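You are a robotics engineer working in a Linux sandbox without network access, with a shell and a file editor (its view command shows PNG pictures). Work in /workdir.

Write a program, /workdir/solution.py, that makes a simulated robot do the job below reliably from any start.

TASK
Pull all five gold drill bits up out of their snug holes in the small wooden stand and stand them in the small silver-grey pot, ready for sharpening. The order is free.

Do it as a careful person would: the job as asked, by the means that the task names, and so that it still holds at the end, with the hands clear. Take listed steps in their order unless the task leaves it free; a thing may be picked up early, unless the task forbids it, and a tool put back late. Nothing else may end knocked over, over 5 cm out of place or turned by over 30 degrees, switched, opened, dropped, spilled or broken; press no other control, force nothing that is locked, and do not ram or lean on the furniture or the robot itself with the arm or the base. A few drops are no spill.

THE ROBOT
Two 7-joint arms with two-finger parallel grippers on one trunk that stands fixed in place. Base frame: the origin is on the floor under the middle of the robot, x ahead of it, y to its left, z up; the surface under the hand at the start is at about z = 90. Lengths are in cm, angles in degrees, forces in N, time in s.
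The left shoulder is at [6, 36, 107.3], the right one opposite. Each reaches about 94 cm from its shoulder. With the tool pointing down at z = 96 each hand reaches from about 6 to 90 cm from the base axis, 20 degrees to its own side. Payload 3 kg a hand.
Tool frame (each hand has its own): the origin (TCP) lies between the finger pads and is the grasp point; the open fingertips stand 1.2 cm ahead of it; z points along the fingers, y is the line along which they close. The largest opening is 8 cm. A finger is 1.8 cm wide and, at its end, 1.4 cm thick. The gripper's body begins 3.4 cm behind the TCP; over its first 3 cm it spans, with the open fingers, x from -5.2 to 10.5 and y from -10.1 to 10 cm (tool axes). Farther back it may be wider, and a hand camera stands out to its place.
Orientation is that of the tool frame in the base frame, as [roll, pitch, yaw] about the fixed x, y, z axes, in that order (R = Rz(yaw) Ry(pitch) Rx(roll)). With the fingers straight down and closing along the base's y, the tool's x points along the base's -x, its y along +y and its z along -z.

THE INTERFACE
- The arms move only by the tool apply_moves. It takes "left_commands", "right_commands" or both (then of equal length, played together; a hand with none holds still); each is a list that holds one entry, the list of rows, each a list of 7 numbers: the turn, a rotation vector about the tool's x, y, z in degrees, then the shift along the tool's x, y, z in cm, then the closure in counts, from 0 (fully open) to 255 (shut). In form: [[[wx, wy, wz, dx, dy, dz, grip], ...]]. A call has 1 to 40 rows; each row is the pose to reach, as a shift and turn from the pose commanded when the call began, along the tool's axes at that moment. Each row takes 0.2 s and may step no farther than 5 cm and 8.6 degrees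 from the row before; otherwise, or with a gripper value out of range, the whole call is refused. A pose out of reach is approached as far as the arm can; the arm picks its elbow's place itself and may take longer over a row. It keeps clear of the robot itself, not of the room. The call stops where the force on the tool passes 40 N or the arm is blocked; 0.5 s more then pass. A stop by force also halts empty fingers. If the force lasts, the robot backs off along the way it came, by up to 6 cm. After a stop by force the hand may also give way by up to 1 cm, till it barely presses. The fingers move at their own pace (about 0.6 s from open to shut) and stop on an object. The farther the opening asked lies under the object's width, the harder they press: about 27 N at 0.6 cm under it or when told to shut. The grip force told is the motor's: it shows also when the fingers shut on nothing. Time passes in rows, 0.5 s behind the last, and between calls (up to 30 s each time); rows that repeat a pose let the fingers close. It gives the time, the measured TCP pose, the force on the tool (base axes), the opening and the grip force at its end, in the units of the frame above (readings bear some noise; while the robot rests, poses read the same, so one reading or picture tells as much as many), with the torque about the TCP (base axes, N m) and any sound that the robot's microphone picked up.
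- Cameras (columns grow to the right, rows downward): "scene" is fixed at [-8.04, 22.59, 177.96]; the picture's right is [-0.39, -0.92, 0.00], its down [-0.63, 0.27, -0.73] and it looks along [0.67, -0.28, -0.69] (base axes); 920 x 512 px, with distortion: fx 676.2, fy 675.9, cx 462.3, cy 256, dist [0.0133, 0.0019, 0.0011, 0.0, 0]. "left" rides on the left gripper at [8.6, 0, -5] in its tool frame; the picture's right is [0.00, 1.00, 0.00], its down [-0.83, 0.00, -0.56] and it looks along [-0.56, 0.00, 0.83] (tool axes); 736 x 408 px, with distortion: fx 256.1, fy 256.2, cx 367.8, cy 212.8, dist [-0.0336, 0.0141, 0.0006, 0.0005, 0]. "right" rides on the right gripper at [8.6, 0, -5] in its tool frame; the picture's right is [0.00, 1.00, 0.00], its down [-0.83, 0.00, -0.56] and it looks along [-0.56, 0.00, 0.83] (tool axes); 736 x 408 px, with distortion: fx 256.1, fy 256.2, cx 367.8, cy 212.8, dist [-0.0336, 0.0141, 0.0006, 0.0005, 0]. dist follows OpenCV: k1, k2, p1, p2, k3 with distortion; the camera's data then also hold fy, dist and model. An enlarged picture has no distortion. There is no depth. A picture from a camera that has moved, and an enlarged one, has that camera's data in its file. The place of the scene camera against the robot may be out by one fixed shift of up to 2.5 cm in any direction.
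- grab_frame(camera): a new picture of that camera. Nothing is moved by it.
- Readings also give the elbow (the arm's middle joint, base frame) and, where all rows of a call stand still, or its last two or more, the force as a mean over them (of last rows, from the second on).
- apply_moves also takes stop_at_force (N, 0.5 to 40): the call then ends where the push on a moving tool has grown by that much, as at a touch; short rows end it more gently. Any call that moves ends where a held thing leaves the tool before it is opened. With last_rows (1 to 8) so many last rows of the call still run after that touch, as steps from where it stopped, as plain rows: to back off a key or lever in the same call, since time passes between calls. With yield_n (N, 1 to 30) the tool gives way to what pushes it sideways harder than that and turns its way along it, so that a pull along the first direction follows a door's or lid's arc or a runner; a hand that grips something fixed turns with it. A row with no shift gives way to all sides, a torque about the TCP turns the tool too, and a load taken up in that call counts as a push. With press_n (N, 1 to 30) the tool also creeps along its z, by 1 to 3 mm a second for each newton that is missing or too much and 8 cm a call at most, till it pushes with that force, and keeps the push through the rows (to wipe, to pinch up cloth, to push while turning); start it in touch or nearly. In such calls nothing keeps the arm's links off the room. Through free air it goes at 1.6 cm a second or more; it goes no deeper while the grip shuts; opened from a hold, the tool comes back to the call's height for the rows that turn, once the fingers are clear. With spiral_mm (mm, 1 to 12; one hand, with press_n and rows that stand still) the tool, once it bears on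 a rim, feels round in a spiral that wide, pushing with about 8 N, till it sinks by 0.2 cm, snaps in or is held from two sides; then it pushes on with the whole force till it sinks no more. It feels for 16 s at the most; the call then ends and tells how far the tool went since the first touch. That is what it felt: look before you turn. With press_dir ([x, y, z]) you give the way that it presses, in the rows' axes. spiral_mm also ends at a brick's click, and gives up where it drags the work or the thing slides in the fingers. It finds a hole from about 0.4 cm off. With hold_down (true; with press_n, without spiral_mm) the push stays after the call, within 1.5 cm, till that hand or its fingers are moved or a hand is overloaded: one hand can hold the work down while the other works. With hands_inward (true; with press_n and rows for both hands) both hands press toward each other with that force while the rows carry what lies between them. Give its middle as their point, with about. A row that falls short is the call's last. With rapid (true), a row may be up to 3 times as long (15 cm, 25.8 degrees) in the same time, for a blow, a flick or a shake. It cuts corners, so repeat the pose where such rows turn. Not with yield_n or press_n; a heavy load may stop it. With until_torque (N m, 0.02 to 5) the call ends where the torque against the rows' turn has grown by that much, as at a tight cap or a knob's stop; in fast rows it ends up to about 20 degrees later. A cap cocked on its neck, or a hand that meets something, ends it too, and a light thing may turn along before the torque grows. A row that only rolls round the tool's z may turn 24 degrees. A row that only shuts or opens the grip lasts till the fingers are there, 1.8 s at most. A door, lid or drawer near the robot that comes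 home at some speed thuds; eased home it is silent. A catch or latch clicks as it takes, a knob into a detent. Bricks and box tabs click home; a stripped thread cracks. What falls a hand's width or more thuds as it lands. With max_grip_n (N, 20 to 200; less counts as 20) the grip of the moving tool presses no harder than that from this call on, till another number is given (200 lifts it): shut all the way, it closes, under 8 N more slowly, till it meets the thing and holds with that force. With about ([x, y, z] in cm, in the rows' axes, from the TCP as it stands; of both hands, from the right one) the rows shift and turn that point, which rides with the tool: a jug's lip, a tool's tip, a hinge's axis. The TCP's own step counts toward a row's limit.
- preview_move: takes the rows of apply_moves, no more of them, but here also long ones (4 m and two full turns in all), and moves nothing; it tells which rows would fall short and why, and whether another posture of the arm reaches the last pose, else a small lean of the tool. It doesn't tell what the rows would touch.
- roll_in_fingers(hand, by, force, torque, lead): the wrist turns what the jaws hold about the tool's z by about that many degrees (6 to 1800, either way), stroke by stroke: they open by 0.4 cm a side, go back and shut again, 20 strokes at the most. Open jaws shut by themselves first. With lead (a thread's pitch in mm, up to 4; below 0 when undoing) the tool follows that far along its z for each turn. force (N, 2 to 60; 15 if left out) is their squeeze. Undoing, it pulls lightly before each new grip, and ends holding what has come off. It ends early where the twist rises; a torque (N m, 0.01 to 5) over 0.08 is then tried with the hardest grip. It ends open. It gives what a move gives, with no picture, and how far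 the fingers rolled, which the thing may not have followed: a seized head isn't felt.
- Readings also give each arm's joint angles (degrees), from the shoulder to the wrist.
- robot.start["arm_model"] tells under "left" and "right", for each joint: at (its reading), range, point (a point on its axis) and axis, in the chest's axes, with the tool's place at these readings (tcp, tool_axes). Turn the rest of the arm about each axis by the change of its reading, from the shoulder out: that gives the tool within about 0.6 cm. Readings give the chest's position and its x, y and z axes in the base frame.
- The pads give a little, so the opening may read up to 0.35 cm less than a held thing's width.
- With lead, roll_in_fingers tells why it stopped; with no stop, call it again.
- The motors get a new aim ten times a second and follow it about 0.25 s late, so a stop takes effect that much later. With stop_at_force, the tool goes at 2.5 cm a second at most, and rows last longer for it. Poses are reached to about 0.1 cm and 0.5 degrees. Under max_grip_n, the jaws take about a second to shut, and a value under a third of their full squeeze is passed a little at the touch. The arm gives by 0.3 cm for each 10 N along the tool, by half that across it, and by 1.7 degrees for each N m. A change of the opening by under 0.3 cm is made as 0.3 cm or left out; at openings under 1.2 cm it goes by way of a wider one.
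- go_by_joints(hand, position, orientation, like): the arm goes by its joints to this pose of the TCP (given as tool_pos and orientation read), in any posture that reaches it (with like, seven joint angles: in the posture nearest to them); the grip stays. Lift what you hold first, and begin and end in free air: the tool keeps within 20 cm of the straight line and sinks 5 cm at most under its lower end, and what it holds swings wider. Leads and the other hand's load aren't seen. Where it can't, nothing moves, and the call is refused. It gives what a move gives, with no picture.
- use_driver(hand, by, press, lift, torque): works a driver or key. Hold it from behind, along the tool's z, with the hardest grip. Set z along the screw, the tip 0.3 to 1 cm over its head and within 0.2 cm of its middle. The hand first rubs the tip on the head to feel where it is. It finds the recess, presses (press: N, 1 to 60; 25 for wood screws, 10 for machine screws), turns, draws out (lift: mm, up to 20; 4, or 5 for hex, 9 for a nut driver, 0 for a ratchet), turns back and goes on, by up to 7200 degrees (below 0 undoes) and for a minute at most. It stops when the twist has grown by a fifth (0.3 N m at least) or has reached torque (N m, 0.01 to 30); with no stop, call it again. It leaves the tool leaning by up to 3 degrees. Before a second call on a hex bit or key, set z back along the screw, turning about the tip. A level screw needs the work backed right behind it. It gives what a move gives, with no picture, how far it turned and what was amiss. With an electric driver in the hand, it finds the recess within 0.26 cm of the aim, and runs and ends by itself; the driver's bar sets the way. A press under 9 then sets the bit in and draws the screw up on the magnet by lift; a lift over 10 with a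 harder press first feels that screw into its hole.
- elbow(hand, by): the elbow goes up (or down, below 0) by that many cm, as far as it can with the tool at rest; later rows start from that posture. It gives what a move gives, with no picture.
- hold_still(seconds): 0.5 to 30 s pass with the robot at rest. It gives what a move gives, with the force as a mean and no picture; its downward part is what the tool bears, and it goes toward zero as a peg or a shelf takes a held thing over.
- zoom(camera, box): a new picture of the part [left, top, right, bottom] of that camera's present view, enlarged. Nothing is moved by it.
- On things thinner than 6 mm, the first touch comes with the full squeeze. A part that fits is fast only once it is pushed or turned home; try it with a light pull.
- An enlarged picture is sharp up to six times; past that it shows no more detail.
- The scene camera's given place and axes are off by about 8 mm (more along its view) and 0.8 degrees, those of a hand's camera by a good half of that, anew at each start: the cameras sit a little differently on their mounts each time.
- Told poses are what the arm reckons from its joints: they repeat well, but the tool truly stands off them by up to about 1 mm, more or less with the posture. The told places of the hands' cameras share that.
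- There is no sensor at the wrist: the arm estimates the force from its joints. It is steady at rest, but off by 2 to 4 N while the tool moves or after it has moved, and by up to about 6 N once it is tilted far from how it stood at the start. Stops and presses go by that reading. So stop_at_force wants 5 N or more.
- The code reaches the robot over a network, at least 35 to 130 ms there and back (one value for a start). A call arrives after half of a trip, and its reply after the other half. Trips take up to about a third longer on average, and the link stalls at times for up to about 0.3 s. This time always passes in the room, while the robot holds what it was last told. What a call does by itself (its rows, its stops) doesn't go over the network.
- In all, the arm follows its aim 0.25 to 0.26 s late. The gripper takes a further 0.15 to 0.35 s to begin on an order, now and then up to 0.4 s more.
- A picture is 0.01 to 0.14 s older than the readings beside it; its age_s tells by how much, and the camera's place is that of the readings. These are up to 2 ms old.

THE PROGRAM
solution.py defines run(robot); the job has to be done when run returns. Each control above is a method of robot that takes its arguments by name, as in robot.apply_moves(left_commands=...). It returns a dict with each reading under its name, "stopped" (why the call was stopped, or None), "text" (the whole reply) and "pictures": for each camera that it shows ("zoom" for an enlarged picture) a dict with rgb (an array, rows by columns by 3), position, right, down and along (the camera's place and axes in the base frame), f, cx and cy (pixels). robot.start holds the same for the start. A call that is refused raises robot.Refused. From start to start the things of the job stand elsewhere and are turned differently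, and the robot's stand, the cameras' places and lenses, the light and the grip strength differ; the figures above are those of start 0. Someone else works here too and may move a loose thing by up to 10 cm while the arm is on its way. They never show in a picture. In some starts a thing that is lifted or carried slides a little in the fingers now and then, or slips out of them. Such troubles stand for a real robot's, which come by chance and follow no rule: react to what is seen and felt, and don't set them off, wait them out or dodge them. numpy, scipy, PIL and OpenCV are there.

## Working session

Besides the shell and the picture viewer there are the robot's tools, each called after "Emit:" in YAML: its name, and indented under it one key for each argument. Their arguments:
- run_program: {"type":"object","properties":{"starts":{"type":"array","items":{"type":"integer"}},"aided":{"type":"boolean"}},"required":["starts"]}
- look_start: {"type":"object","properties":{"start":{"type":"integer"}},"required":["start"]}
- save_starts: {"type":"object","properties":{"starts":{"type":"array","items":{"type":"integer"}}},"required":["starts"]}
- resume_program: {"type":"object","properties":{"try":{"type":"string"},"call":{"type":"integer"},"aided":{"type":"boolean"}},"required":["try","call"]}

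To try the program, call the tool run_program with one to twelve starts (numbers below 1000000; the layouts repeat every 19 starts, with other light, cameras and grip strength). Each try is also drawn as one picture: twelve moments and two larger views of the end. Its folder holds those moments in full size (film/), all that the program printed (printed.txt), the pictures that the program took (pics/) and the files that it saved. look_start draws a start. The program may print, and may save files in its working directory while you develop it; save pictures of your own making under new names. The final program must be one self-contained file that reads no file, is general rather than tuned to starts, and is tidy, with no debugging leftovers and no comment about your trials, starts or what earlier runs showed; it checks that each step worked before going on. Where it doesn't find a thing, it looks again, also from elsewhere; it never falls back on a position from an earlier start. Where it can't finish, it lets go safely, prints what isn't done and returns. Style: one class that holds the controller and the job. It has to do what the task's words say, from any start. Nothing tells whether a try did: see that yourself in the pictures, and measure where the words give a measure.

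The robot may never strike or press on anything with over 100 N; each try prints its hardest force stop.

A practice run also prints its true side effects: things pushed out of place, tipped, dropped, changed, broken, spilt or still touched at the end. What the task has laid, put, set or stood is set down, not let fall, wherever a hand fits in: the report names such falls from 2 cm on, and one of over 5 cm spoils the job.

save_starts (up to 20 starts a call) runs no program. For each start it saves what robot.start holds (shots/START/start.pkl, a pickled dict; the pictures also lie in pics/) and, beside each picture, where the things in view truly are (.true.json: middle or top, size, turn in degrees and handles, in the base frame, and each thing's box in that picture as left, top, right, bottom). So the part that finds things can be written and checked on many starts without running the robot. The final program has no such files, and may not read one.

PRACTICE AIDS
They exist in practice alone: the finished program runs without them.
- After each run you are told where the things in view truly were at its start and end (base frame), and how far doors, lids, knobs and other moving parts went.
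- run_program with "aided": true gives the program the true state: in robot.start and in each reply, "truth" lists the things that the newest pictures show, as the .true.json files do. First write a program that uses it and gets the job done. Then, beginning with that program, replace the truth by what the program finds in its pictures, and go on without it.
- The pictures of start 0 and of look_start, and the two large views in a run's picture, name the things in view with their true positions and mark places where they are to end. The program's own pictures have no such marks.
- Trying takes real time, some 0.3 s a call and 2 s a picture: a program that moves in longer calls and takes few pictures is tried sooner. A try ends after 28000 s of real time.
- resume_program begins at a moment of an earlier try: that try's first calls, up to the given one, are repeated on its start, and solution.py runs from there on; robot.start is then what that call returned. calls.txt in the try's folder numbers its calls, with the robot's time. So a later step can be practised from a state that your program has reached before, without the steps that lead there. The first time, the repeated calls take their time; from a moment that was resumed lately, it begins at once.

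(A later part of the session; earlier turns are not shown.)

```bash
cd /workdir && sed -n 760,1090p solution.py
```

```text
        evidence[self.discs(view, view["own"])] = 0
        return cv2.GaussianBlur(evidence, (0, 0), 1.8)

    def shown_in_pot(self, view, points):
        """Which of these points in or over the pot are not hidden by its wall."""
        sight = self.camera_pose(view)[:3, 3] - points
        mouth = points + sight * (RIM_HEIGHT - points[..., 2:]) / sight[..., 2:]
        return (points[..., 2] > RIM_HEIGHT) | (np.linalg.norm(mouth[..., :2] - self.pot, axis=-1) < MOUTH_RADIUS - 0.1)

    def flute_samples(self, view, bit, feet, axes):
        """Pixels along the gold part of a bit that stands in the pot in each given way, and the area each stands for."""
        points = feet[:, None] + axes[:, None] * bit["length"] * np.linspace(0.45, 0.97, 10)[:, None]
        pixels = self.project(view, points)
        sight = self.camera_pose(view)[:3, 3] - points
        shown = self.shown_in_pot(view, points) & ((pixels > 0) & (pixels < view["size"] - 1)).all(-1)
        spacing = np.linalg.norm(np.gradient(pixels, axis=1), axis=-1) * np.linalg.norm(sight, axis=-1) / view["focus"][0]
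        column, row = np.moveaxis(np.round(pixels * shown[..., None]).astype(int), -1, 0)
        return row, column, shown * (spacing + 0.08) * bit["diameter"]

    def gold_shares(self, view, layer, bits):
        """For each bit in the pot, how much of its fluted part shows gold, and how much gold that is no other bit's."""
        masks = []
        for bit in bits:
            flutes = np.linspace(0.55 * bit["ends"][0] + 0.45 * bit["ends"][1], bit["ends"][1], 40)
            flutes = flutes[self.shown_in_pot(view, flutes)]
            masks.append([self.discs(view, np.c_[flutes, np.full(len(flutes), k * bit["diameter"])]) for k in (0.3, 0.5)])
        cores, wholes = np.swapaxes(masks, 0, 1)
        gold, telling = cores & (layer > 0.02), cores & (abs(layer) > 0.02)
        return np.sum([gold, gold & (wholes.sum(0) == 1)], (2, 3)) / (telling.sum((1, 2)) + 50)

    def fit_potted(self, views, apart):
        """Work out how the bits stand in the pot. Returns those that do not show there, or if asked not apart from the rest."""
        bits = sorted(self.bits_in("pot"), key=lambda bit: -bit["length"])
        layers = [self.gold_evidence(view) for view in views]
        grid = np.mgrid[-2.4:2.5:0.3, -2.4:2.5:0.3].reshape(2, -1).T
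        options = []
        for bit in bits:
            low, high = (grid[np.linalg.norm(grid, axis=1) < r - bit["diameter"] / 2 + 0.15] for r in (FLOOR_RADIUS, MOUTH_RADIUS))
            low, high = np.repeat(low, len(high), 0), np.tile(high, (len(low), 1))
            feet = np.vstack([bit["ends"][0], np.c_[self.pot + low, np.full(len(low), POT_FLOOR)]])
            axes = unit(np.vstack([bit["ends"][1] - bit["ends"][0], np.c_[high - low, np.full(len(low), RIM_HEIGHT - POT_FLOOR)]]))
            slack = (FLOOR_RADIUS + MOUTH_RADIUS - bit["diameter"]) - np.linalg.norm(low, axis=1) - np.linalg.norm(high, axis=1)
            lean = np.linalg.norm(high - low, axis=1)
            likely = np.r_[0.3, -0.12 * np.minimum(np.maximum(slack, 0), lean)]
            options.append((feet, axes, likely, [self.flute_samples(view, bit, feet, axes) for view in views]))

        def ends_of(k, choice):
            return options[k][0][choice] + np.outer([0, bits[k]["length"]], options[k][1][choice])

        def scores(k, chosen):
            feet, axes, total, samples = options[k]
            others = [(ends_of(j, choice), bits[j]["diameter"] / 2) for j, choice in chosen.items() if j != k]
            taken = [np.c_[np.linspace(0.6 * ends[0] + 0.4 * ends[1], ends[1], 24), np.full(24, r)] for ends, r in others]
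            for view, layer, (row, column, area) in zip(views, layers, samples):
                if taken:
                    layer = np.where(self.discs(view, np.vstack(taken)), np.minimum(layer, 0.05), layer)
                total = total + (layer[row, column] * area).sum(1) / len(views)
            for ends, r in others:
                normal = unit(np.cross(axes, ends[1] - ends[0]) + 1e-6)
                close = np.linalg.norm(feet - ends[0], axis=1) + np.linalg.norm(axes - unit(ends[1] - ends[0]), axis=1) * 4
                apart = np.maximum(abs(((feet - ends[0]) * normal).sum(1)), np.minimum(close, 1) * (close > 0))
                total = total - 0.8 * np.maximum(r + bits[k]["diameter"] / 2 - 0.2 - apart, 0)
            return total

        best = None
        for attempt in range(4):
            chosen = {k: 0 for k in range(len(bits))} if attempt == 0 else {}
            order = self.random.permutation(len(bits)) if attempt > 1 else range(len(bits))
            for k in [*order] * 3:
                chosen[k] = scores(k, chosen).argmax()
            worth = sum(scores(k, {j: chosen[j] for j in range(k)})[chosen[k]] for k in chosen)
            if not best or worth > best[0]:
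                best = worth, chosen
        for k, choice in best[1].items():
            bits[k]["ends"] = ends_of(k, choice)
        shares, own = np.mean([self.gold_shares(view, layer, bits) for view, layer in zip(views, layers)], 0)
        return [bit for bit, share in zip(bits, own if apart else shares) if share < 0.13]

    # ---------------------------------------------------------------- moving

    def call(self, control, **arguments):
        """Use one of the robot's controls. Returns why it was stopped, if it was."""
        try:
            reply = getattr(self.robot, control)(**arguments)
        except self.robot.Refused as refusal:
            raise Refusal(f"{control} was refused: {refusal}")
        self.reading.update(reply)
        if "blocked" in (reply["stopped"] or ""):
            self.map_contact()
        if self.held:
            self.check_hold(self.held)
        return reply["stopped"]

    def holds(self, bit):
        return -0.38 < self.opening() - bit["diameter"] < 0.25

    def check_hold(self, bit):
        """Notice a bit that has left the fingers, or has slid toward their ends, where the pads sink in deeper."""
        foot, tip = bit["in_hand"]
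        if not self.holds(bit):
            self.held = None
            bit.update(where="lost", last_seen=apply(self.tool(), bit["in_hand"]).mean(0))
            raise Slip("a bit slipped out of the fingers")
        if self.opening() < bit["gripped_at"] - 0.06:
            axis = unit(foot - tip) * (bit["taken_from"] == "stand")
            bit.update(in_hand=bit["in_hand"] + max(0.6 - tip @ axis, 0) * axis, gripped_at=self.opening(), slid=True)

    def play(self, rows, **options):
        rows = [[*map(float, row), self.grip[self.hand]] for row in rows]
        return self.call("apply_moves", **{self.hand + "_commands": [rows]}, **options)

    def glide(self, goal, pace=1.5, **options):
        """Move the tool along a straight line, by about pace cm a row."""
        step = np.linalg.inv(self.tool()) @ goal
        row = np.r_[Rotation.from_matrix(step[:3, :3]).as_rotvec(degrees=True), step[:3, 3]]
        count = int(np.clip(max(np.linalg.norm(row[:3]) / 4, np.linalg.norm(row[3:]) / pace) + 1, 1, 40))
        return self.play(np.linspace(0 * row, row, count + 1)[1:], **options)

    def set_opening(self, opening):
        self.held = None
        self.grip[self.hand] = int(round(255 * (1 - opening / 8)))
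        self.play(np.zeros((3, 6)))

    def opening(self):
        return self.reading[self.hand + "_width"]

    def find_route(self, goal, margin):
        """Postures that lead to the goal with room to spare and without dipping toward the bench.

        They come from a lazily checked roadmap of random and earlier ones.
        """
        start, balls = self.joints(), self.tool_balls()
        ends = np.array([start, goal])
        end_room, end_height = self.room_and_height(ends, balls)
        floor = min(end_height.min() - 2, CLEAR_HEIGHT)

        def spare(postures):
            wanted = (np.minimum(end_room, margin) - 0.3 + 0.12 * cdist(postures * LEVERS, ends * LEVERS)).min(1)
            room, height = self.room_and_height(postures, balls)
            return np.minimum(room - np.minimum(wanted, margin), height - floor)

        def free(a, b):
            return spare(np.linspace(a, b, int(np.linalg.norm((a - b) * LEVERS)) + 3)).min() > 0

        if free(start, goal):
            return [goal]
        low, high = self.arms[self.hand]["limits"].T + [[0.2], [-0.2]]
        for count, spread in ((300, 0.3), (40, 0.3), (600, 0.6), (1200, 1.0)):
            nodes = start + np.clip(self.random.uniform(-0.3, 1.3, (count, 1)), 0, 1) * (goal - start)
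            nodes += self.random.normal(0, spread, (count, 7)) * self.random.uniform(0.1, 1, (count, 1))
            raised = shifted(self.chain(nodes[::2])[1], self.random.uniform(0, 15, (count // 2, 1)) * UP)
            nodes[::2] = self.solve(nodes[::2], raised, 6)[0]
            nodes = np.vstack([np.clip(nodes, low, high), *self.trail[-40:]])
            nodes = np.vstack([ends, nodes[(spare(nodes) > 0.2) & (self.chain(nodes)[1][:, 2, 2] < 0.3)]])
            lengths = cdist(nodes * LEVERS, nodes * LEVERS) ** 1.3 + 15
            checked = set()
            for _ in range(max(count, 300)):
                total, before = dijkstra(lengths, indices=1, return_predecessors=True)
                if not np.isfinite(total[0]):
                    break
                path = [0]
                while path[-1] != 1:
                    path.append(before[path[-1]])
                for a, b in zip(path, path[1:]):
                    if (a, b) not in checked and not free(nodes[a], nodes[b]):
                        lengths[a, b] = lengths[b, a] = np.inf
                        break
                    checked.add((a, b))
                else:
                    return self.shorten(nodes[path], free)
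        return None

    @staticmethod
    def shorten(path, free):
        route, at = [], 0
        while at < len(path) - 1:
            at = next(k for k in range(len(path) - 1, at, -1) if k == at + 1 or free(path[at], path[k]))
            route.append(path[at])
        return route

    def swing(self, start, end, splits=3):
        """Go from one posture to another; a move that is refused is made in halves, a very short one in a straight line."""
        goal = self.chain(end)[1][0]
        pose = np.linalg.inv(self.to_bench) @ goal
        try:
            stopped = self.call(
                "go_by_joints", hand=self.hand, position=pose[:3, 3].tolist(), like=np.degrees(end).tolist(),
                orientation=Rotation.from_matrix(pose[:3, :3]).as_euler("xyz", degrees=True).tolist())
        except Refusal:
            if splits:
                self.swing(start, (start + end) / 2, splits - 1)
                return self.swing((start + end) / 2, end, splits - 1)
            stopped = self.glide(goal, stop_at_force=12)
        if stopped:
            raise Trouble(f"the arm was stopped on its way: {stopped}")

    def travel(self, goal, margin=3.0):
        """Take the arm to a posture in short swings, round whatever is in the way, and by feel where room is tight."""
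        route = self.find_route(goal, margin) or self.find_route(goal, margin / 2)
        if not route:
            raise Trouble("there is no free way for the arm")
        for start, end in zip([self.joints()] + route, route):
            postures = np.linspace(start, end, int(abs((end - start) * LEVERS.clip(45)).max()) + 2)
            tools = self.chain(postures)[1]
            tight = self.ball_room(tools, self.tool_balls()) < TIGHT
            for slow, run in groupby(range(len(postures) - 1), lambda k: tight[k:k + 2].any()):
                steps = list(run)
                for piece in np.array_split(steps, len(steps) // (6 if slow else 41) + 1):
                    if not slow:
                        self.swing(postures[piece[0]], postures[piece[-1] + 1])
                    elif self.glide(tools[piece[-1] + 1], stop_at_force=12):
                        raise Trouble("the hand touched something on its way")
                    self.trail.append(postures[piece[-1] + 1])

    # ---------------------------------------------------------------- choosing poses

    @staticmethod
    def crowding(room, margin):
        return 3 * np.maximum(1 - room / margin, 0) ** 2 + 25 * np.maximum(margin / 5 - room, 0)

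    def hand_cost(self, tops, ends, balls, margin):
        """How close the hand comes to the room and to loose things on the straight way from top to end."""
        tools = np.stack([ends + share * (tops - ends) for share in (0, 0.1, 0.25, 0.5, 0.75, 1)], 1)
        room = self.ball_room(tools, balls, self.room_map).min(1)
        gap = self.ball_room(tools[:, :3], balls).min(1)
        return self.crowding(room, margin) + 3 * np.clip(0.3 - gap, 0, 2) + 0.4 * np.clip(1.2 - gap, 0, 1)

    def arm_cost(self, seeds, ways, near, margin, rounds):
        """Postures for the first poses of the tool's ways, and how awkward the arm is along these ways."""
        postures, arrived = self.solve(seeds, ways[0], rounds)
        low, high = self.arms[self.hand]["limits"].T
        moving, room, play = postures, FAR, np.pi
        for step, tools in enumerate(ways):
            if step:
                moving, followed = self.solve(moving, tools, 4)
                arrived &= followed
            room = np.minimum(room, self.arm_room(*self.chain(moving)))
            play = np.minimum(play, np.minimum(moving - low, high - moving).min(1))
        cost = self.crowding(room, margin) + 5 * np.maximum(0.42 - play, 0) + 1000 * ~arrived
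        cost += 2 * np.maximum(abs(moving - postures).max(1) - 0.6, 0)
        return postures, cost + 0.012 * np.linalg.norm((postures - near) * LEVERS, axis=1)

    def choose(self, strokes, choices, jitter, balls, near=None, margin=3.0, onward=None):
        """The best straight stroke of the tool, with a posture for its top.

        strokes turns rows of free parameters into top poses, end poses and costs of its own;
        the given choices of those are sifted and the best of them are improved by random jitter.
        onward, if given, turns the same rows into shifts that the arm has to make after the stroke.
        """
        near = self.joints() if near is None else near
        tops, ends, cost = strokes(choices)
        choices = choices[np.argsort(cost + self.hand_cost(tops, ends, balls, margin))[:max(200, len(choices) // 8)]]
        choices = np.repeat(choices, 2, 0)
        seeds = near + self.random.normal(0, 0.7, (len(choices), 7)) * (np.arange(len(choices)) % 2)[:, None]
        for step in range(9):
            tops, ends, cost = strokes(choices)
            ways = list(np.linspace(tops, ends, 4))
            if onward:
                ways += [shifted(ends, share * onward(choices)) for share in (1 / 3, 2 / 3, 1)]
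            postures, arm = self.arm_cost(seeds, ways, near, margin, 8 if step else 25)
            cost = cost + arm + self.hand_cost(tops, ends, balls, margin)
            best = np.argsort(cost)[:25]
            plan = dict(top=tops[best[0]], end=ends[best[0]], posture=postures[best[0]], cost=cost[best[0]],
                        choice=choices[best[0]])
            if step >= 2 and not 2.5 < plan["cost"] < 40:
                break
            noise = np.tile(np.r_[0, 0.2, 0.3, 0.5, 0.5, 0.7, 1, 1], len(best))[:, None]
            choices = np.repeat(choices[best], 8, 0) + noise * jitter * self.random.normal(size=(len(noise), len(jitter)))
            seeds = np.repeat(postures[best], 8, 0) + noise * self.random.normal(0, 0.2, (len(noise), 7))
        return plan

    def in_sight(self, tools, points, balls):
        """Which of the points the hand's camera sees from each of the tool poses."""
        view = self.first_views[self.hand]
        cameras = tools @ self.arms[self.hand]["camera"]
        pixels = self.project(view, points, cameras)
        seen = ((pixels > 12) & (pixels < view["size"] - 12)).all(-1)
        eye = self.arms[self.hand]["camera"][:3, 3]
        rays = unit(apply(np.linalg.inv(tools), points) - eye)
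        for ball in balls[balls[:, 2] > -3]:
            away = np.linalg.norm(ball[:3] - eye)
            seen &= rays @ (ball[:3] - eye) < np.sqrt(away ** 2 - ball[3] ** 2)
        lines = np.linspace(points + 0 * cameras[:, None, :3, 3], cameras[:, None, :3, 3] + 0 * points, 18)[1:-2]
        return seen & (self.distance(lines, self.room_map).min(0) > 0.2)

    def look_at(self, points, span, unlike=(), side=None, margin=3.0):
        """Bring the hand's camera to where it sees most of the points, from within a span of distances.

        It looks from above, or from the given side, and otherwise than in the given views.
        """
        camera, balls = self.arms[self.hand]["camera"], self.tool_balls()
        earlier = np.array([self.camera_pose(view) for view in unlike]).reshape(-1, 4, 4)

        def strokes(choices):
            heading, lean, aim, away = choices[:, :1], choices[:, 1:3], choices[:, 3:5], np.clip(choices[:, 5:], *span)
            axes = turn(np.c_[lean, 0 * heading]) @ turn(heading * UP) @ np.diag([-1, 1, -1])
            sight = unit(np.c_[aim, np.ones(len(aim))]) * away @ camera[:3, :3].T + camera[:3, 3]
            tools = pose_of(axes, points.mean(0) - np.einsum("nij,nj->ni", axes, sight))
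            cost = 6 * (1 - self.in_sight(tools, points, balls).mean(1)) + 0.5 * np.linalg.norm(lean, axis=1)
            cameras = tools @ camera
            bearing = unit(cameras[:, :3, 3] - points.mean(0))
            cost += 4 * (np.maximum(0.85 - bearing[:, 2], 0) if side is None else np.linalg.norm(bearing - side, axis=1))
            cost += 2.0 * (self.ball_room(tools, balls) < margin)
            if self.held:
                foot, tip = self.held["in_hand"]
                cost += 1.5 * np.arccos(np.clip(axes[:, 2] @ unit(tip - foot), -1, 1))
            for pose in earlier:
                turned = Rotation.from_matrix(cameras[:, :3, :3] @ pose[:3, :3].T).magnitude()
                parallax = np.linalg.norm(bearing - unit(pose[:3, 3] - points.mean(0)), axis=1)
                cost += 1.5 * np.maximum(1 - turned / 0.9, 0) + 2.5 * np.maximum(1 - parallax / 0.45, 0)
            return tools, tools, cost

        choices = self.random.uniform([-np.pi, -0.8, -0.8, -0.5, -0.45, span[0]],
                                      [np.pi, 0.8, 0.8, 0.5, 0.25, span[1]], (1500, 6))
        plan = self.choose(strokes, choices, np.array([0.2, 0.1, 0.1, 0.08, 0.08, 2]), balls, margin=margin)
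        if plan["cost"] > 25:
            raise Trouble("the camera can't be brought to a view of the place")
        self.travel(plan["posture"], margin)
        return self.snap()

    # ---------------------------------------------------------------- surveying

    def bits_in(self, *places):
        return [bit for bit in self.bits if bit["where"] in places]

    def leaning(self):
        return [bit for bit in self.bits_in("pot") if unit(bit["ends"][1] - bit["ends"][0])[2] < 0.99]

    @staticmethod
    def seat_of(post):
        """Foot and tip of a bit that stands in that post."""
```

```bash
cd /workdir && sed -n 1090,1400p solution.py
```

```text
        """Foot and tip of a bit that stands in that post."""
        return np.array([0, POSTS[post], PLANK[5]]) + np.outer([0, bit_length(BORES[post])], UP)

    def sight_stand(self):
        """Find the stand roughly, turning the hands on the spot if the first pictures don't show it."""
        if self.spot_stand(self.first_views.values()):
            return
        for roll in (-1.2, 1.2, -2.4, 2.4):
            for self.hand in HANDS:
                home = self.tool()
                self.glide(home @ pose_of(turn(roll * UP), -4 * UP), stop_at_force=8)
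                views = [self.snap(), self.snap("scene")]
                self.glide(home)
                if self.spot_stand(views):
                    return
        raise Trouble("the stand is not to be seen")

    def measure_stand(self, views=()):
        """Fit the bench frame and the camera's mount to close views of the stand from several sides."""
        views = list(views)
        for _ in range(7):
            self.map_robot()
            views.append(self.look_at(STAND_MARKS, (17, 27), views))
            agreeing = self.refit_stand(views)
            if sum(count >= 45 for count in agreeing) >= 4 and (abs(self.mounts[self.hand]) < 4 * MOUNT_SLACK).all():
                self.map_robot()
                return views
        raise Trouble("the stand could not be measured")

    def filled_posts(self):
        """The posts over which gold shows, seen twice from across the row."""
        views = [self.look_at(STAND_MARKS, (20, 30), side=np.array([-0.6, y, 0.78])) for y in (-0.2, 0.2)]
        scores = np.mean([self.post_scores(view) for view in views], 0)
        return [post for post in range(len(POSTS)) if scores[post] > 0.5]

    def survey(self):
        """Tie the bench frame to the stand, pick the working arm, and find the bits and the pot."""
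        self.sight_stand()
        self.hand = min(HANDS, key=lambda hand: np.linalg.norm(self.shoulder(hand)[:2]))
        self.map_robot()
        self.set_opening(3.0)
        views = []
        while not (views and self.spot_stand(views[-1:], within=10)):
            if len(views) == 3:
                raise Trouble("the stand is not to be seen from near")
            views.append(self.look_at(STAND_MARKS, (26, 36), views, margin=5.0))
        views = self.measure_stand(views[-1:])
        scores = np.max([self.post_scores(view) for view in views], 0) + np.mean([self.post_scores(view) for view in views], 0)
        self.bits = [dict(diameter=BORES[post], length=bit_length(BORES[post]), post=post, where="stand", ends=self.seat_of(post),
                          tries=0, failed_holds=[], doubtful=False) for post in sorted(np.argsort(-scores)[:BIT_COUNT])[::-1]]
        self.park_other_arm()
        self.find_pot(views)

    def park_other_arm(self):
        """Draw the resting arm back, if it hangs near the stretch of bench that the working arm needs."""
        worker, shoulder = self.hand, self.shoulder(self.hand)

        def nearness(tools):
            return np.min([rod_distance(tools[..., :3, 3], shoulder + 15 * UP, np.array([x, y, 125]))
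                           for x, y in ((0, 0), (-30, 15), (-30, -12))], 0)

        def strokes(choices):
            reach, height = np.clip(choices[:, 1:2], 25, 50), np.clip(choices[:, 2:3], 15, 30)
            outward = turn(choices[:, :1] * UP) @ self.to_bench[:3, :3]
            tools = pose_of(turn(choices[:, 3:] * UP) @ np.diag([-1, 1, -1]),
                            self.shoulder(self.hand) + reach * outward[:, :, 0] + height * UP)
            return tools, tools, 0.15 * np.maximum(45 - nearness(tools), 0) + 9 * np.maximum(abs(choices[:, 0]) - 1.1, 0)

        if nearness(self.tool(self.other_hand())) < 32:
            self.hand = self.other_hand()
            self.map_robot()
            choices = self.random.uniform([-1.1, 25, 15, -np.pi], [1.1, 50, 30, np.pi], (1500, 4))
            plan = self.choose(strokes, choices, np.array([0.1, 3, 3, 0.2]), self.tool_balls(), margin=6.0)
            if plan["cost"] < HOPELESS:
                with suppress(Trouble):
                    self.travel(plan["posture"], 6.0)
            self.hand = worker
        self.map_robot()

    def search(self, guesses, guesses_in, confirm, origin):
        """Look closely at the best guesses, and while there are none over more of the bench, from the origin outward.

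        guesses_in gives (score, points) pairs for a view; confirm looks at such points and tells if the thing is there.
        """
        unseen = np.mgrid[-50:17:4, -28:41:4, origin[2]:origin[2] + 0.5].reshape(3, -1).T
        unseen = unseen[np.min([self.distance(unseen * [1, 1, 0] + z * UP, self.room_map) for z in (97, 108, 125)], 0) > 1.5]
        tried = []
        for _ in range(16):
            guesses = [(score, points) for score, points in guesses
                       if all(np.linalg.norm(points.mean(0) - place) > 3 for place in tried)]
            try:
                if guesses:
                    points = max(guesses, key=lambda guess: guess[0])[1]
                    tried.append(points.mean(0))
                    if confirm(points):
                        return True
                elif len(unseen):
                    away = np.linalg.norm(unseen - unseen[np.linalg.norm(unseen - origin, axis=1).argmin()], axis=1)
                    patch, unseen = unseen[away < 15], unseen[away > 5]
                    view = self.look_at(patch, (22, 36))
                    guesses = guesses_in(view)
                    near = np.linalg.norm(unseen - self.camera_pose(view)[:3, 3], axis=1) < 48
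                    unseen = unseen[~(near & view["sees"](unseen))]
            except Slip:
                raise
            except Trouble as trouble:
                self.recover(trouble)
        return False

    def set_pot(self, middle):
        for bit in self.bits_in("pot"):
            bit["ends"] = bit["ends"] + np.r_[middle - self.pot, 0]
        self.pot = middle
        self.map_things()

    def find_pot(self, views):
        """Find the pot, in these views or in new ones, and measure its place in two close views."""
        def guesses_in(view):
            return [(score, self.rim(middle)) for score, middle in self.pot_guesses(view)
                    if score > 0.45 and self.distance(np.r_[middle, 97][None], self.room_map)[0] > 1.5]

        def confirm(rim):
            view = self.look_at(rim, (22, 32))
            middle = self.pot_in(view, rim.mean(0)[:2])
            if middle is None:
                return False
            other = self.look_at(self.rim(middle), (18, 26), [view])
            middle = self.fit_pot([view, other], middle)[0]
            matches = [self.rim_match(one, middle)[1] for one in (view, other)]
            found = sum(matches) > (1.2 if known and np.linalg.norm(middle - self.pot) < 0.8 else 1.65)
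            if found:
                self.set_pot(middle)
            return found

        known = self.pot is not None
        self.map_pot_anywhere()
        guesses = [guess for view in (*views, self.snap("scene")) for guess in guesses_in(view)]
        guesses += [(0.65, self.rim(self.pot))] if known else []
        if not self.search(guesses, guesses_in, confirm, np.r_[self.pot if known else (-20, 0), RIM_HEIGHT]):
            raise Trouble("the pot is not to be seen")

    def pot_stayed(self, view):
        """Check the pot's place against a view; if it is not there, find it anew."""
        middle = self.pot_in(view, self.pot)
        if middle is not None and np.linalg.norm(middle - self.pot) < 0.8:
            return True
        self.find_pot([view])
        return False

    def inspect_pot(self, apart=False):
        """See from several sides where the pot is and how the bits stand in it. Returns the bits that do not show."""
        views, missing = [], self.bits_in("pot")
        for _ in range(4):
            if not missing:
                break
            marks = self.rim(self.pot) + np.outer(np.arange(12) % 2, 3 * UP)
            views.append(self.look_at(marks, (15, 23), views))
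            if not self.pot_stayed(views[-1]):
                views = []
            elif len(views) > 1:
                self.set_pot(self.fit_pot(views, self.pot)[0])
                missing = self.fit_potted(views, apart)
                self.map_things()
        return missing

    def find_bit(self, bit):
        """See where a bit has got to: back into its hole, onto the bench, or into the pot."""
        def guesses_in(view):
            sighted[:] = [(score, streak, view) for score, streak in self.streak_guesses(view, bit)
                          if score > 0.08 + 0.004 * np.linalg.norm(streak.mean(0)[:2] - place[:2])]
            return [guess[:2] for guess in sighted]

        def confirm(rough):
            closer = self.look_at(rough, (17, 25))
            guesses = [(streak, closer) for _, streak in self.streak_guesses(closer, bit) if cdist(streak, rough).min() < 9]
            guesses += [(streak, view) for score, streak, view in sighted if streak is rough and score > 0.25]
            for streak, view in guesses[:1] + guesses[1:][-1:]:
                views = [view]
                rays = self.camera_pose(view)[:3, 3] - streak
                marks = np.vstack([streak + height * rays / rays[:, 2:] for height in (0, 0, 4, 8)])
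                for _ in range(2):
                    views.append(self.look_at(marks, (16, 24), views))
                ends, match = self.fit_loose(views, bit, streak)
                if match > 0.52:
                    bit.update(where="bench", ends=ends)
                    return True
            return False

        sighted, place = [], bit["last_seen"]
        off_pot = np.linalg.norm(place[:2] - self.pot)
        entered = off_pot < MOUTH_RADIUS and place[2] < RIM_HEIGHT + bit["length"] / 2
        bit["ends"] = None
        self.map_things()
        if np.linalg.norm((place - self.seat_of(bit["post"])[0])[:2]) < 2 and bit["post"] in self.filled_posts():
            bit.update(where="stand", ends=self.seat_of(bit["post"]))
        elif not (entered and self.is_in_pot(bit, apart=True)
                  or self.search([], guesses_in, confirm, np.r_[place[:2], BENCH_TOP + 1])
                  or off_pot < 5 and self.is_in_pot(bit, apart=False)):
            bit["tries"] += 3
            raise Trouble("a dropped bit is not to be seen")
        self.map_things()

    def is_in_pot(self, bit, apart):
        bit.update(where="pot", doubtful=not apart, ends=np.r_[self.pot, POT_FLOOR] + np.outer([0, bit["length"]], UP))
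        if self.inspect_pot(apart):
            bit.update(where="lost", ends=None)
        return bit["where"] == "pot"

    # ---------------------------------------------------------------- planning for a bit

    @staticmethod
    def tools_for(in_hand, feet, axes, rolls):
        """Tool poses that put a bit, with foot and tip at in_hand in the tool frame, on those feet and along those axes."""
        sides = np.stack([np.cos(rolls), np.sin(rolls), 0 * rolls], 1)
        return rod_frame(feet, axes, sides) @ np.linalg.inv(rod_frame(in_hand[0], unit(in_hand[1] - in_hand[0]), [0, 1, 0]))

    @staticmethod
    def holds_for(bit):
        """Ways to hold the bit, near its tip and plainest first: (cost, foot and tip in the tool frame)."""
        def hold(slant, depth):
            return np.outer([depth - bit["length"], depth], [np.sin(slant), 0, -np.cos(slant)])

        if bit["where"] == "stand":
            return [(0.8 * abs(slant) + 1.0 * bool(slant), hold(slant, min(0.9, bit["length"] - 9.7)))
                    for slant in np.radians([0, 25, -25, 45, -45, 65, 85])]
        tilt = np.arccos(unit(bit["ends"][1] - bit["ends"][0])[2])
        ways = [(0, 0, 1.3), (1, 0, 2.6), (3, 0.25, 1.5), (3, -0.25, 1.5), (3, 0, 4.2)]
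        ways += [(8, 0, bit["length"] - rest) for rest in (5.8, 3.5, 1.2)]
        return [(cost, hold(sign * (tilt - less), depth) + [0, 0, (1.2 - bit["diameter"] / 2 + 0.9 * abs(less)) * np.sin(tilt)])
                for cost, less, depth in ways for sign in (1, -1) if depth * np.cos(tilt - less) < 2.8]

    def plan_grasp(self, bit, in_hand, near=None):
        """The hand's way straight down to the bit; a bit on the bench is planned for with the last stretch left out."""
        loose, balls = bit["where"] == "bench", self.hand_balls(bit["diameter"] + 1.3)
        foot, tip = bit["ends"] + LAST_STRETCH * UP * loose

        def strokes(choices):
            ends = self.tools_for(in_hand, foot, unit(tip - foot), choices[:, 0])
            cost = 0.3 * abs(ends[:, 1, 1]) + 50 * (ends[:, 2, 2] > 0.1)
            if loose:
                cost += 40 * np.maximum(0.7 - self.ball_room(ends, balls), 0)
                cost += 200 * np.maximum(abs(ends[:, 2, 1]) - 0.04, 0) * (tip[2] < BENCH_TOP + 4)
            return shifted(ends, 7.5 * UP), ends, cost

        self.map_things(without=[bit])
        plan = self.choose(strokes, self.random.uniform(-np.pi, np.pi, (300, 1)), np.array([0.15]), balls, near)
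        self.map_things()
        return plan

    def plan_standing(self, bit, in_hand, near=None, blocked=()):
        """How to stand a bit, held as given, in the pot: upright by the wall and right down, if the room allows.

        The free parameters are the foot's place, the lean, the hand's roll and how far short of the floor it stops.
        """
        radius, length, others = bit["diameter"] / 2, bit["length"], self.bits_in("pot")
        entry = self.pot_top() + 2.5
        on_rim = sum(abs(place[2] - RIM_HEIGHT) < 0.9 for place in blocked)
        balls = self.hand_balls(bit["diameter"] + 0.7)

        def within(offsets, limit):
            return offsets * np.minimum(1, limit / np.linalg.norm(offsets, axis=1, keepdims=True).clip(1e-6))

        def strokes(choices):
            foot = within(choices[:, :2], FLOOR_RADIUS - radius - 0.25)
            lean = choices[:, 2:4] * (np.linalg.norm(choices[:, 2:4], axis=1, keepdims=True) > 0.7)
            mouth = within(foot + lean, MOUTH_RADIUS - radius - 0.35 - 0.7 * min(on_rim, 2))
            axes = unit(np.c_[mouth - foot, np.full(len(foot), RIM_HEIGHT - POT_FLOOR)])
            feet, short = np.c_[self.pot + foot, np.full(len(foot), POT_FLOOR)], np.clip(choices[:, 5], 0, MOST_SHORT - 0.4)
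            seated = self.tools_for(in_hand, feet, axes, choices[:, 4])
            tops, ends = shifted(seated, axes * (entry - POT_FLOOR) / axes[:, 2:]), shifted(seated, axes * short[:, None])
            line = feet[:, None] + (short[:, None] + np.linspace(0, length + 2, 40))[..., None] * axes[:, None]
            cost = 1.2 * lean.any(1) + 0.1 * np.linalg.norm(lean, axis=1) + 0.4 * (short > 0) + 0.8 * short + 4 * (short > 1.6)
            cost += 0.6 * (FLOOR_RADIUS - radius - 0.25 - np.linalg.norm(foot, axis=1))
            offsets = apply(ends, balls[:, :3]) - np.r_[self.pot, RIM_HEIGHT]
            gap = self.overshoot(np.stack([np.linalg.norm(offsets[..., :2], axis=-1) - RIM_RADIUS, offsets[..., 2]], -1))
            cost += 15 * np.maximum(0.3 - (gap - balls[:, 3]).min(1), 0)
            for other in others:
                gap = rod_distance(line, *other["ends"]).min(1) - radius - other["diameter"] / 2
                cost += 6 * np.maximum(0.45 - gap, 0)
                top = apply(np.linalg.inv(ends), np.linspace(other["ends"].mean(0), other["ends"][1], 12))
                gap = self.overshoot(abs(top + 1.2 * UP) - [0.95, radius + 1.9, 2.4]).min(1) - other["diameter"] / 2
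                cost += 2 * np.clip(0.45 - gap, 0, 1)
                apart = np.arctan2(*foot.T) - np.arctan2(*(other["ends"][0, :2] - self.pot))
                cost += 0.5 * (1 - np.cos(BIT_COUNT * apart)) / len(others) * (len(others) < BIT_COUNT - 1)
            reach = feet[:, None] + np.linspace(8, length + entry - POT_FLOOR, 14)[:, None] * axes[:, None]
            cost += self.crowding(self.distance(reach, self.room_map).min(1) - radius, 1.5)
            for place in blocked:
                cost += 2 * np.maximum(1.2 - np.linalg.norm(line - place, axis=-1).min(1), 0)
            return tops, ends, cost

        choices = self.random.uniform([-2, -2, -4, -4, -np.pi, -4], [2, 2, 4, 4, np.pi, 4], (2400, 6))
        choices[::2, 2:4] = 0
        choices[:1600, 5] = -0.5
        return self.choose(strokes, choices, np.array([0.3, 0.3, 0.4, 0.4, 0.15, 0.4]), balls, near)

    def plan_transfer(self, bit):
        """The best way to hold the bit, if there is one, with the stroke that takes it and whether it suits the pot."""
        least, best, lying = np.inf, None, bit["where"] == "bench"
        for cost, in_hand in self.holds_for(bit):
            if least < 3.0 + cost:
                break
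            grasp = self.plan_grasp(bit, in_hand)
            cost += 6 * sum(np.linalg.norm(in_hand - failed) < 0.5 for failed in bit["failed_holds"])
            if grasp["cost"] > (CRAMPED if lying else HOPELESS) or least < 1.0 + cost + grasp["cost"]:
                continue
            standing = self.plan_standing(bit, in_hand, grasp["posture"])
            if standing["cost"] < HOPELESS:
                again = self.plan_grasp(bit, in_hand, standing["posture"])
                grasp = again if again["cost"] < grasp["cost"] + 3 else grasp
            elif not lying:
                continue
```

```bash
cd /workdir && sed -n 1400,1700p solution.py
```

```text
                continue
            cost += grasp["cost"] + min(standing["cost"], REGRIP if lying else np.inf)
            if cost < least:
                least, best = cost, (in_hand, grasp, standing["cost"] < REGRIP)
        return best

    def plan_push(self, bit, stretch):
        """A stroke down beside a cramped bit from where the shut fingers can push it that far toward free room.

        The free parameters are the place along the bit, the heading of the push, and the hand's roll and lean.
        """
        (foot, tip), balls = bit["ends"], self.hand_balls(0)
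        line = np.linspace(foot, tip, 6) * [1, 1, 0] + BENCH_TOP * UP

        def pushes(choices):
            return stretch * turn(choices[:, 1:2] * UP)[:, :, 0]

        def strokes(choices):
            ways = pushes(choices) / stretch
            axes = turn(np.c_[choices[:, 3:], 0 * ways[:, 0]]) @ turn(choices[:, 2:3] * UP) @ np.diag([-1, 1, -1])
            starts = line[0] + np.clip(choices[:, :1], 0.08, 0.92) * (line[-1] - line[0]) - 3 * ways
            ends = pose_of(axes, starts - 1.2 * axes[:, :, 2])
            ends = shifted(ends, np.outer(BENCH_TOP + LAST_STRETCH - self.lowest(ends, balls[:12]), UP))
            cost = 4 * abs(ways @ unit(tip - foot)) + 2 * np.linalg.norm(choices[:, 3:], axis=1)
            cost += 30 * np.maximum(2 - rod_distance(starts, line[0], line[-1] + 1e-3), 0)
            for share in np.linspace(0, 1, 5):
                cost += 20 * np.maximum(0.8 - self.ball_room(shifted(ends, share * stretch * ways), balls), 0)
                moved = line + (1 + share * (stretch - 2.5)) * ways[:, None]
                cost += 4 * np.maximum(1.1 - self.distance(moved + 2 * UP).min(1), 0)
            cost += np.maximum(10 - self.distance(moved + 10 * UP), 0).mean(1)
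            cost += 0.4 * np.maximum(np.linalg.norm(moved - self.shoulder(self.hand), axis=-1).mean(1) - 68, 0)
            cost += 1.5 * np.maximum(BENCH[0] + 8 - moved[..., 0].min(1), 0)
            return shifted(ends, 7.5 * UP), ends, cost

        choices = self.random.uniform([0, -np.pi, -np.pi, -0.6, -0.6], [1, np.pi, np.pi, 0.6, 0.6], (4000, 5))
        self.map_things(without=[bit])
        plan = self.choose(strokes, choices, np.array([0.1, 0.15, 0.2, 0.1, 0.1]), balls, onward=pushes)
        self.map_things()
        return plan, pushes(plan["choice"][None])[0]

    # ---------------------------------------------------------------- the steps of the job

    def descend(self, plan, to_bench):
        """Go down a planned stroke, and if asked on to the bench by feel. Returns whether the hand got there."""
        end = shifted(plan["end"], -(LAST_STRETCH + 0.2) * UP * to_bench)
        self.travel(plan["posture"])
        if not self.glide(plan["end"], stop_at_force=10) and to_bench:
            self.glide(end, 0.2, stop_at_force=7)
        return np.linalg.norm((self.tool() - end)[:3, 3]) < 0.8

    def push_clear(self, bit):
        """Push a bit along the bench, away from whatever keeps the hand from taking it."""
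        plan, push = self.plan_push(bit, 8.0)
        if plan["cost"] > HOPELESS:
            return
        self.set_opening(0)
        if self.descend(plan, True):
            self.glide(shifted(self.tool(), 0.2 * UP))
            self.glide(shifted(self.tool(), push), 0.4, stop_at_force=10)
            self.glide(shifted(self.tool(), 0.5 * UP - 0.1 * push))
        bit.update(where="lost", last_seen=bit["ends"].mean(0) + 0.7 * push)
        self.glide(shifted(self.tool(), 3 * UP), stop_at_force=10)

    def take(self, bit):
        """Grip the bit near its tip and lift it straight up."""
        lying, transfer = bit["where"] == "bench", self.plan_transfer(bit)
        if not transfer:
            if lying:
                self.push_clear(bit)
            raise Trouble("the hand found no room to take a bit to the pot")
        in_hand, plan, suits_pot = transfer
        self.set_opening(bit["diameter"] + 1.3)
        arrived = self.descend(plan, lying)
        if arrived:
            self.set_opening(0)
        if not (arrived and self.holds(bit)):
            self.set_opening(bit["diameter"] + 1.3)
            self.glide(plan["top"])
            if lying:
                bit["failed_holds"].append(in_hand)
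            else:
                self.measure_stand()
            bit.update(where="lost", last_seen=bit["ends"].mean(0))
            raise Trouble("the fingers did not get the bit")
        if lying:
            in_hand = apply(np.linalg.inv(self.tool()), bit["ends"]) * [1, 0, 1]
        bit.update(where="hand", taken_from=bit["where"], in_hand=in_hand, ends=None,
                   gripped_at=self.opening(), slid=lying and suits_pot, doubtful=False)
        self.held = bit
        self.map_things()
        if self.glide(plan["top"], 0.8):
            self.let_go(plan["top"])
            raise Trouble("the bit did not come up")

    def height_in_pot(self, bit):
        return apply(self.tool(), bit["in_hand"])[0, 2] - POT_FLOOR

    def lower(self, bit, top, end, wary):
        """Lower the bit into the pot till it touches, if wary stage by stage; back off if the pot is not in its place."""
        up = unit((top - end)[:3, 3])
        safe = top
        for height in (3.8, 2.5, 1.2, 0) if wary else (0,):
            goal = shifted(end, height * up)
            touched = self.glide(goal, 0.5, stop_at_force=7)
            view = self.snap()
            if self.shows_rim(view, self.pot):
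                middle = self.pot_in(view, self.pot)
                if middle is None or np.linalg.norm(middle - self.pot) > 0.9:
                    self.glide(safe, 0.7)
                    return
            if touched:
                return
            safe = goal

    def let_go(self, top):
        """Open the fingers a little and draw them off along the bit."""
        bit, ends = self.held, apply(self.tool(), self.held["in_hand"])
        bit.update(where="lost", last_seen=ends.mean(0))
        if np.linalg.norm(ends[0, :2] - self.pot) < MOUTH_RADIUS and ends[0, 2] < RIM_HEIGHT:
            bit.update(where="pot", ends=ends - (ends[0, 2] - POT_FLOOR) * UP)
        self.set_opening(bit["diameter"] + 0.7)
        self.glide(top, 0.8)
        self.map_things()

    def stand_in_pot(self, bit):
        """Carry the held bit over the pot, lower it in and let go, trying other spots while it catches on something.

        A bit from the bench sags and swings between the pads, so its hold is measured anew whenever it may have changed.
        """
        blocked = []
        for _ in range(8):
            if bit["slid"] and bit["taken_from"] == "bench":
                bit["in_hand"] = self.fit_held(self.look_at(self.rim(self.pot), (16, 28)), bit)
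            bit["slid"] = False
            plan = self.plan_standing(bit, bit["in_hand"], blocked=blocked)
            if plan["cost"] > (HOPELESS if bit["taken_from"] == "stand" else REGRIP):
                break
            camera = dict(camera=self.hand, pose=np.linalg.inv(self.to_bench) @ plan["top"] @ self.arms[self.hand]["camera"],
                          sees=lambda points: self.in_sight(plan["top"][None], points, self.tool_balls())[0])
            if self.shows_rim(camera, self.pot):
                self.travel(plan["posture"])
                view = self.snap()
            else:
                view = self.look_at(self.rim(self.pot), (16, 28))
            before = self.pot
            if not self.pot_stayed(view) and np.linalg.norm(self.pot - before) > 0.5:
                self.inspect_pot()
                continue
            self.travel(plan["posture"])
            if bit["slid"]:
                continue
            self.glide(plan["top"])
            self.lower(bit, plan["top"], plan["end"], wary=bool(blocked or self.leaning()))
            planned = apply(plan["end"], bit["in_hand"])[0, 2] - POT_FLOOR
            if self.height_in_pot(bit) < min(max(planned + 0.6, 1.7 + len(blocked)), MOST_SHORT):
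                return self.let_go(plan["top"])
            blocked.append(apply(self.tool(), bit["in_hand"])[0])
            bit["slid"] = True
            self.glide(plan["top"], 0.7)
            self.inspect_pot()
        bit["slid"] = True
        self.put_down(bit)
        raise Trouble("a bit had to be set down for a better grip")

    def put_down(self, bit):
        """Free the hand of a bit so that it can be taken anew: in its hole if the hold allows, else on the bench."""
        plan = self.plan_grasp(dict(bit, ends=self.seat_of(bit["post"]) + 4.2 * UP), bit["in_hand"])
        if plan["cost"] < HOPELESS and np.linalg.norm(bit["in_hand"][0]) > 7:
            self.put_back(bit, plan)
        else:
            self.lay_aside(bit)

    def lay_aside(self, bit):
        """Lay a bit that is held crosswise on a clear part of the bench; if it sags, the bench swings it level.

        The free parameters are the place, and the hand's heading and lean.
        """
        balls, hand_balls = self.tool_balls(), self.hand_balls(2)

        def strokes(choices):
            axes = turn(choices[:, 2:3] * UP) @ turn(choices[:, 3:] * [0, 1, 0]) @ np.diag([-1, 1, -1])
            tools = pose_of(axes, np.c_[choices[:, :2], np.full(len(choices), BENCH_TOP + 1.2 + LAST_STRETCH)])
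            ends = shifted(tools, np.outer(BENCH_TOP + LAST_STRETCH - self.lowest(tools, balls), UP))
            feet, tips = apply(tools, bit["in_hand"]).swapaxes(0, 1)
            middles = (feet + tips) / 2 * [1, 1, 0] + (BENCH_TOP + 3.4) * UP
            around = middles[:, None] + np.vstack([radius * circle(16) for radius in (0, 4, 8, 12)])
            cost = 20 * np.maximum(3 - self.distance(around), 0).mean(1) + 5 * np.maximum(-40 - choices[:, 0], 0)
            cost += 5 * abs(choices[:, 3]) + 30 * np.maximum(abs(unit(tips - feet)[:, 2]) - 0.6, 0)
            for reach in (0 * tips, (tips - tools[:, :3, 3]) * [1, 1, 0]):
                cost += np.maximum(4 - self.ball_room(shifted(tools, reach), hand_balls[12:]), 0)
            return shifted(ends, 7.5 * UP), ends, cost

        choices = self.random.uniform([-40, -20, -np.pi, -0.8], [10, 35, np.pi, 0.8], (3000, 4))
        choices[::2, 3] = 0
        plan = self.choose(strokes, choices, np.array([2, 2, 0.2, 0.05]), balls)
        if plan["cost"] > HOPELESS:
            raise Trouble("the hand finds no room to lay a bit down")
        if self.descend(plan, False):
            rest = self.lowest(self.tool()[None], hand_balls)[0] - BENCH_TOP + 0.2
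            self.glide(shifted(self.tool(), -rest * UP), 0.2, stop_at_force=7)
        self.let_go(plan["top"])

    def put_back(self, bit, plan):
        """Return the held bit to its hole, feeling for the bore."""
        self.travel(plan["posture"])
        self.glide(plan["end"], stop_at_force=7)
        self.play(np.zeros((3, 6)), press_n=6, spiral_mm=5, press_dir=(-self.tool()[2, :3]).tolist())
        if self.tool()[2, 3] < plan["end"][2, 3] - 0.4:
            self.glide(shifted(self.tool(), (PLANK[5] - POT_FLOOR - self.height_in_pot(bit)) * UP), 0.5, stop_at_force=7)
        self.let_go(shifted(self.tool(), 7 * UP))

    def recover(self, trouble):
        """Get the hand clear after a step that went wrong."""
        print("Trouble:", trouble)
        balls, here = self.tool_balls(), self.tool()
        goals = shifted(here, 3 * unit(np.vstack([UP, -here[:3, 2], circle(8) + UP])))
        postures = self.solve(np.tile(self.joints(), (len(goals), 1)), goals, 6)[0]
        room = self.ball_room(goals, balls) + np.minimum(self.arm_room(*self.chain(postures)), 3)
        with suppress(Trouble):
            self.glide(goals[room.argmax()], 0.8)

    def give_up(self):
        """Get rid of a held bit: back into its hole, else straight down onto what is under it."""
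        for _ in range(2):
            with suppress(Trouble):
                if self.held:
                    self.put_down(self.held)
        with suppress(Trouble):
            if self.held:
                here = self.tool()
                self.glide(shifted(here, (BENCH_TOP - POT_FLOOR - self.height_in_pot(self.held)) * UP), 1.0, stop_at_force=7)
                self.let_go(here)

    def advance(self, bit):
        """Take a bit from wherever it is into the pot, and check that it shows there."""
        if bit["where"] == "lost":
            self.find_bit(bit)
        if bit["where"] in ("stand", "bench"):
            self.take(bit)
        if bit["where"] == "hand":
            self.stand_in_pot(bit)
            if self.inspect_pot(apart=bit["taken_from"] == "bench"):
                bit.update(where="lost", last_seen=np.r_[self.pot, RIM_HEIGHT])

    def to_do(self):
        """The bits that are still to be moved, in order; one that stays on the bench waits till the stand is empty."""
        bits = self.bits_in("hand") + self.bits_in("lost", "bench") + self.bits_in("stand")
        return sorted((bit for bit in bits if bit["tries"] < MOST_TRIES), key=lambda bit: bit["where"] == "bench" and bit["tries"] > 5)

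    def move_bits(self):
        while self.to_do():
            bit = self.to_do()[0]
            bit["tries"] += 1
            try:
                self.advance(bit)
            except Trouble as trouble:
                self.recover(trouble)
            if bit["tries"] >= MOST_TRIES:
                self.give_up()

    def check_result(self):
        """Look at the stand and the pot once more, and put what is amiss back on the list."""
        filled = self.filled_posts()
        for bit in self.bits:
            if bit["post"] in filled:
                bit.update(where="stand", ends=self.seat_of(bit["post"]))
        self.map_things()
        if not self.pot_stayed(self.look_at(self.rim(self.pot), (32, 42), margin=6.0)):
            for bit in self.inspect_pot():
                bit.update(where="lost", last_seen=np.r_[self.pot, RIM_HEIGHT])
            raise Trouble("the pot was not where it had been")

    def report(self):
        if not self.bits:
            print("Not done: the stand with the bits was not found, and nothing was moved.")
        for bit in self.bits_in("stand", "hand", "bench", "lost"):
            place = "was not found again" if bit["where"] == "lost" else f"is left where it is ({bit['where']})"
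            print(f"Not done: the {10 * bit['diameter']:.0f} mm bit {place}.")
        doubtful = [bit for bit in self.bits_in("pot") if bit["doubtful"]]
        for bit in doubtful:
            print(f"Not sure: the {10 * bit['diameter']:.0f} mm bit is not on the bench, but can't be made out in the pot.")
        if len(self.bits_in("pot")) == BIT_COUNT and not doubtful:
            print("Done: all five bits stand in the pot.")

    def run(self):
        for _ in range(4):
            try:
                if self.pot is None:
                    self.survey()
                self.move_bits()
                self.check_result()
                if not self.to_do():
                    break
            except Trouble as trouble:
                self.recover(trouble)
        self.report()


def run(robot):
    BitMover(robot).run()
```

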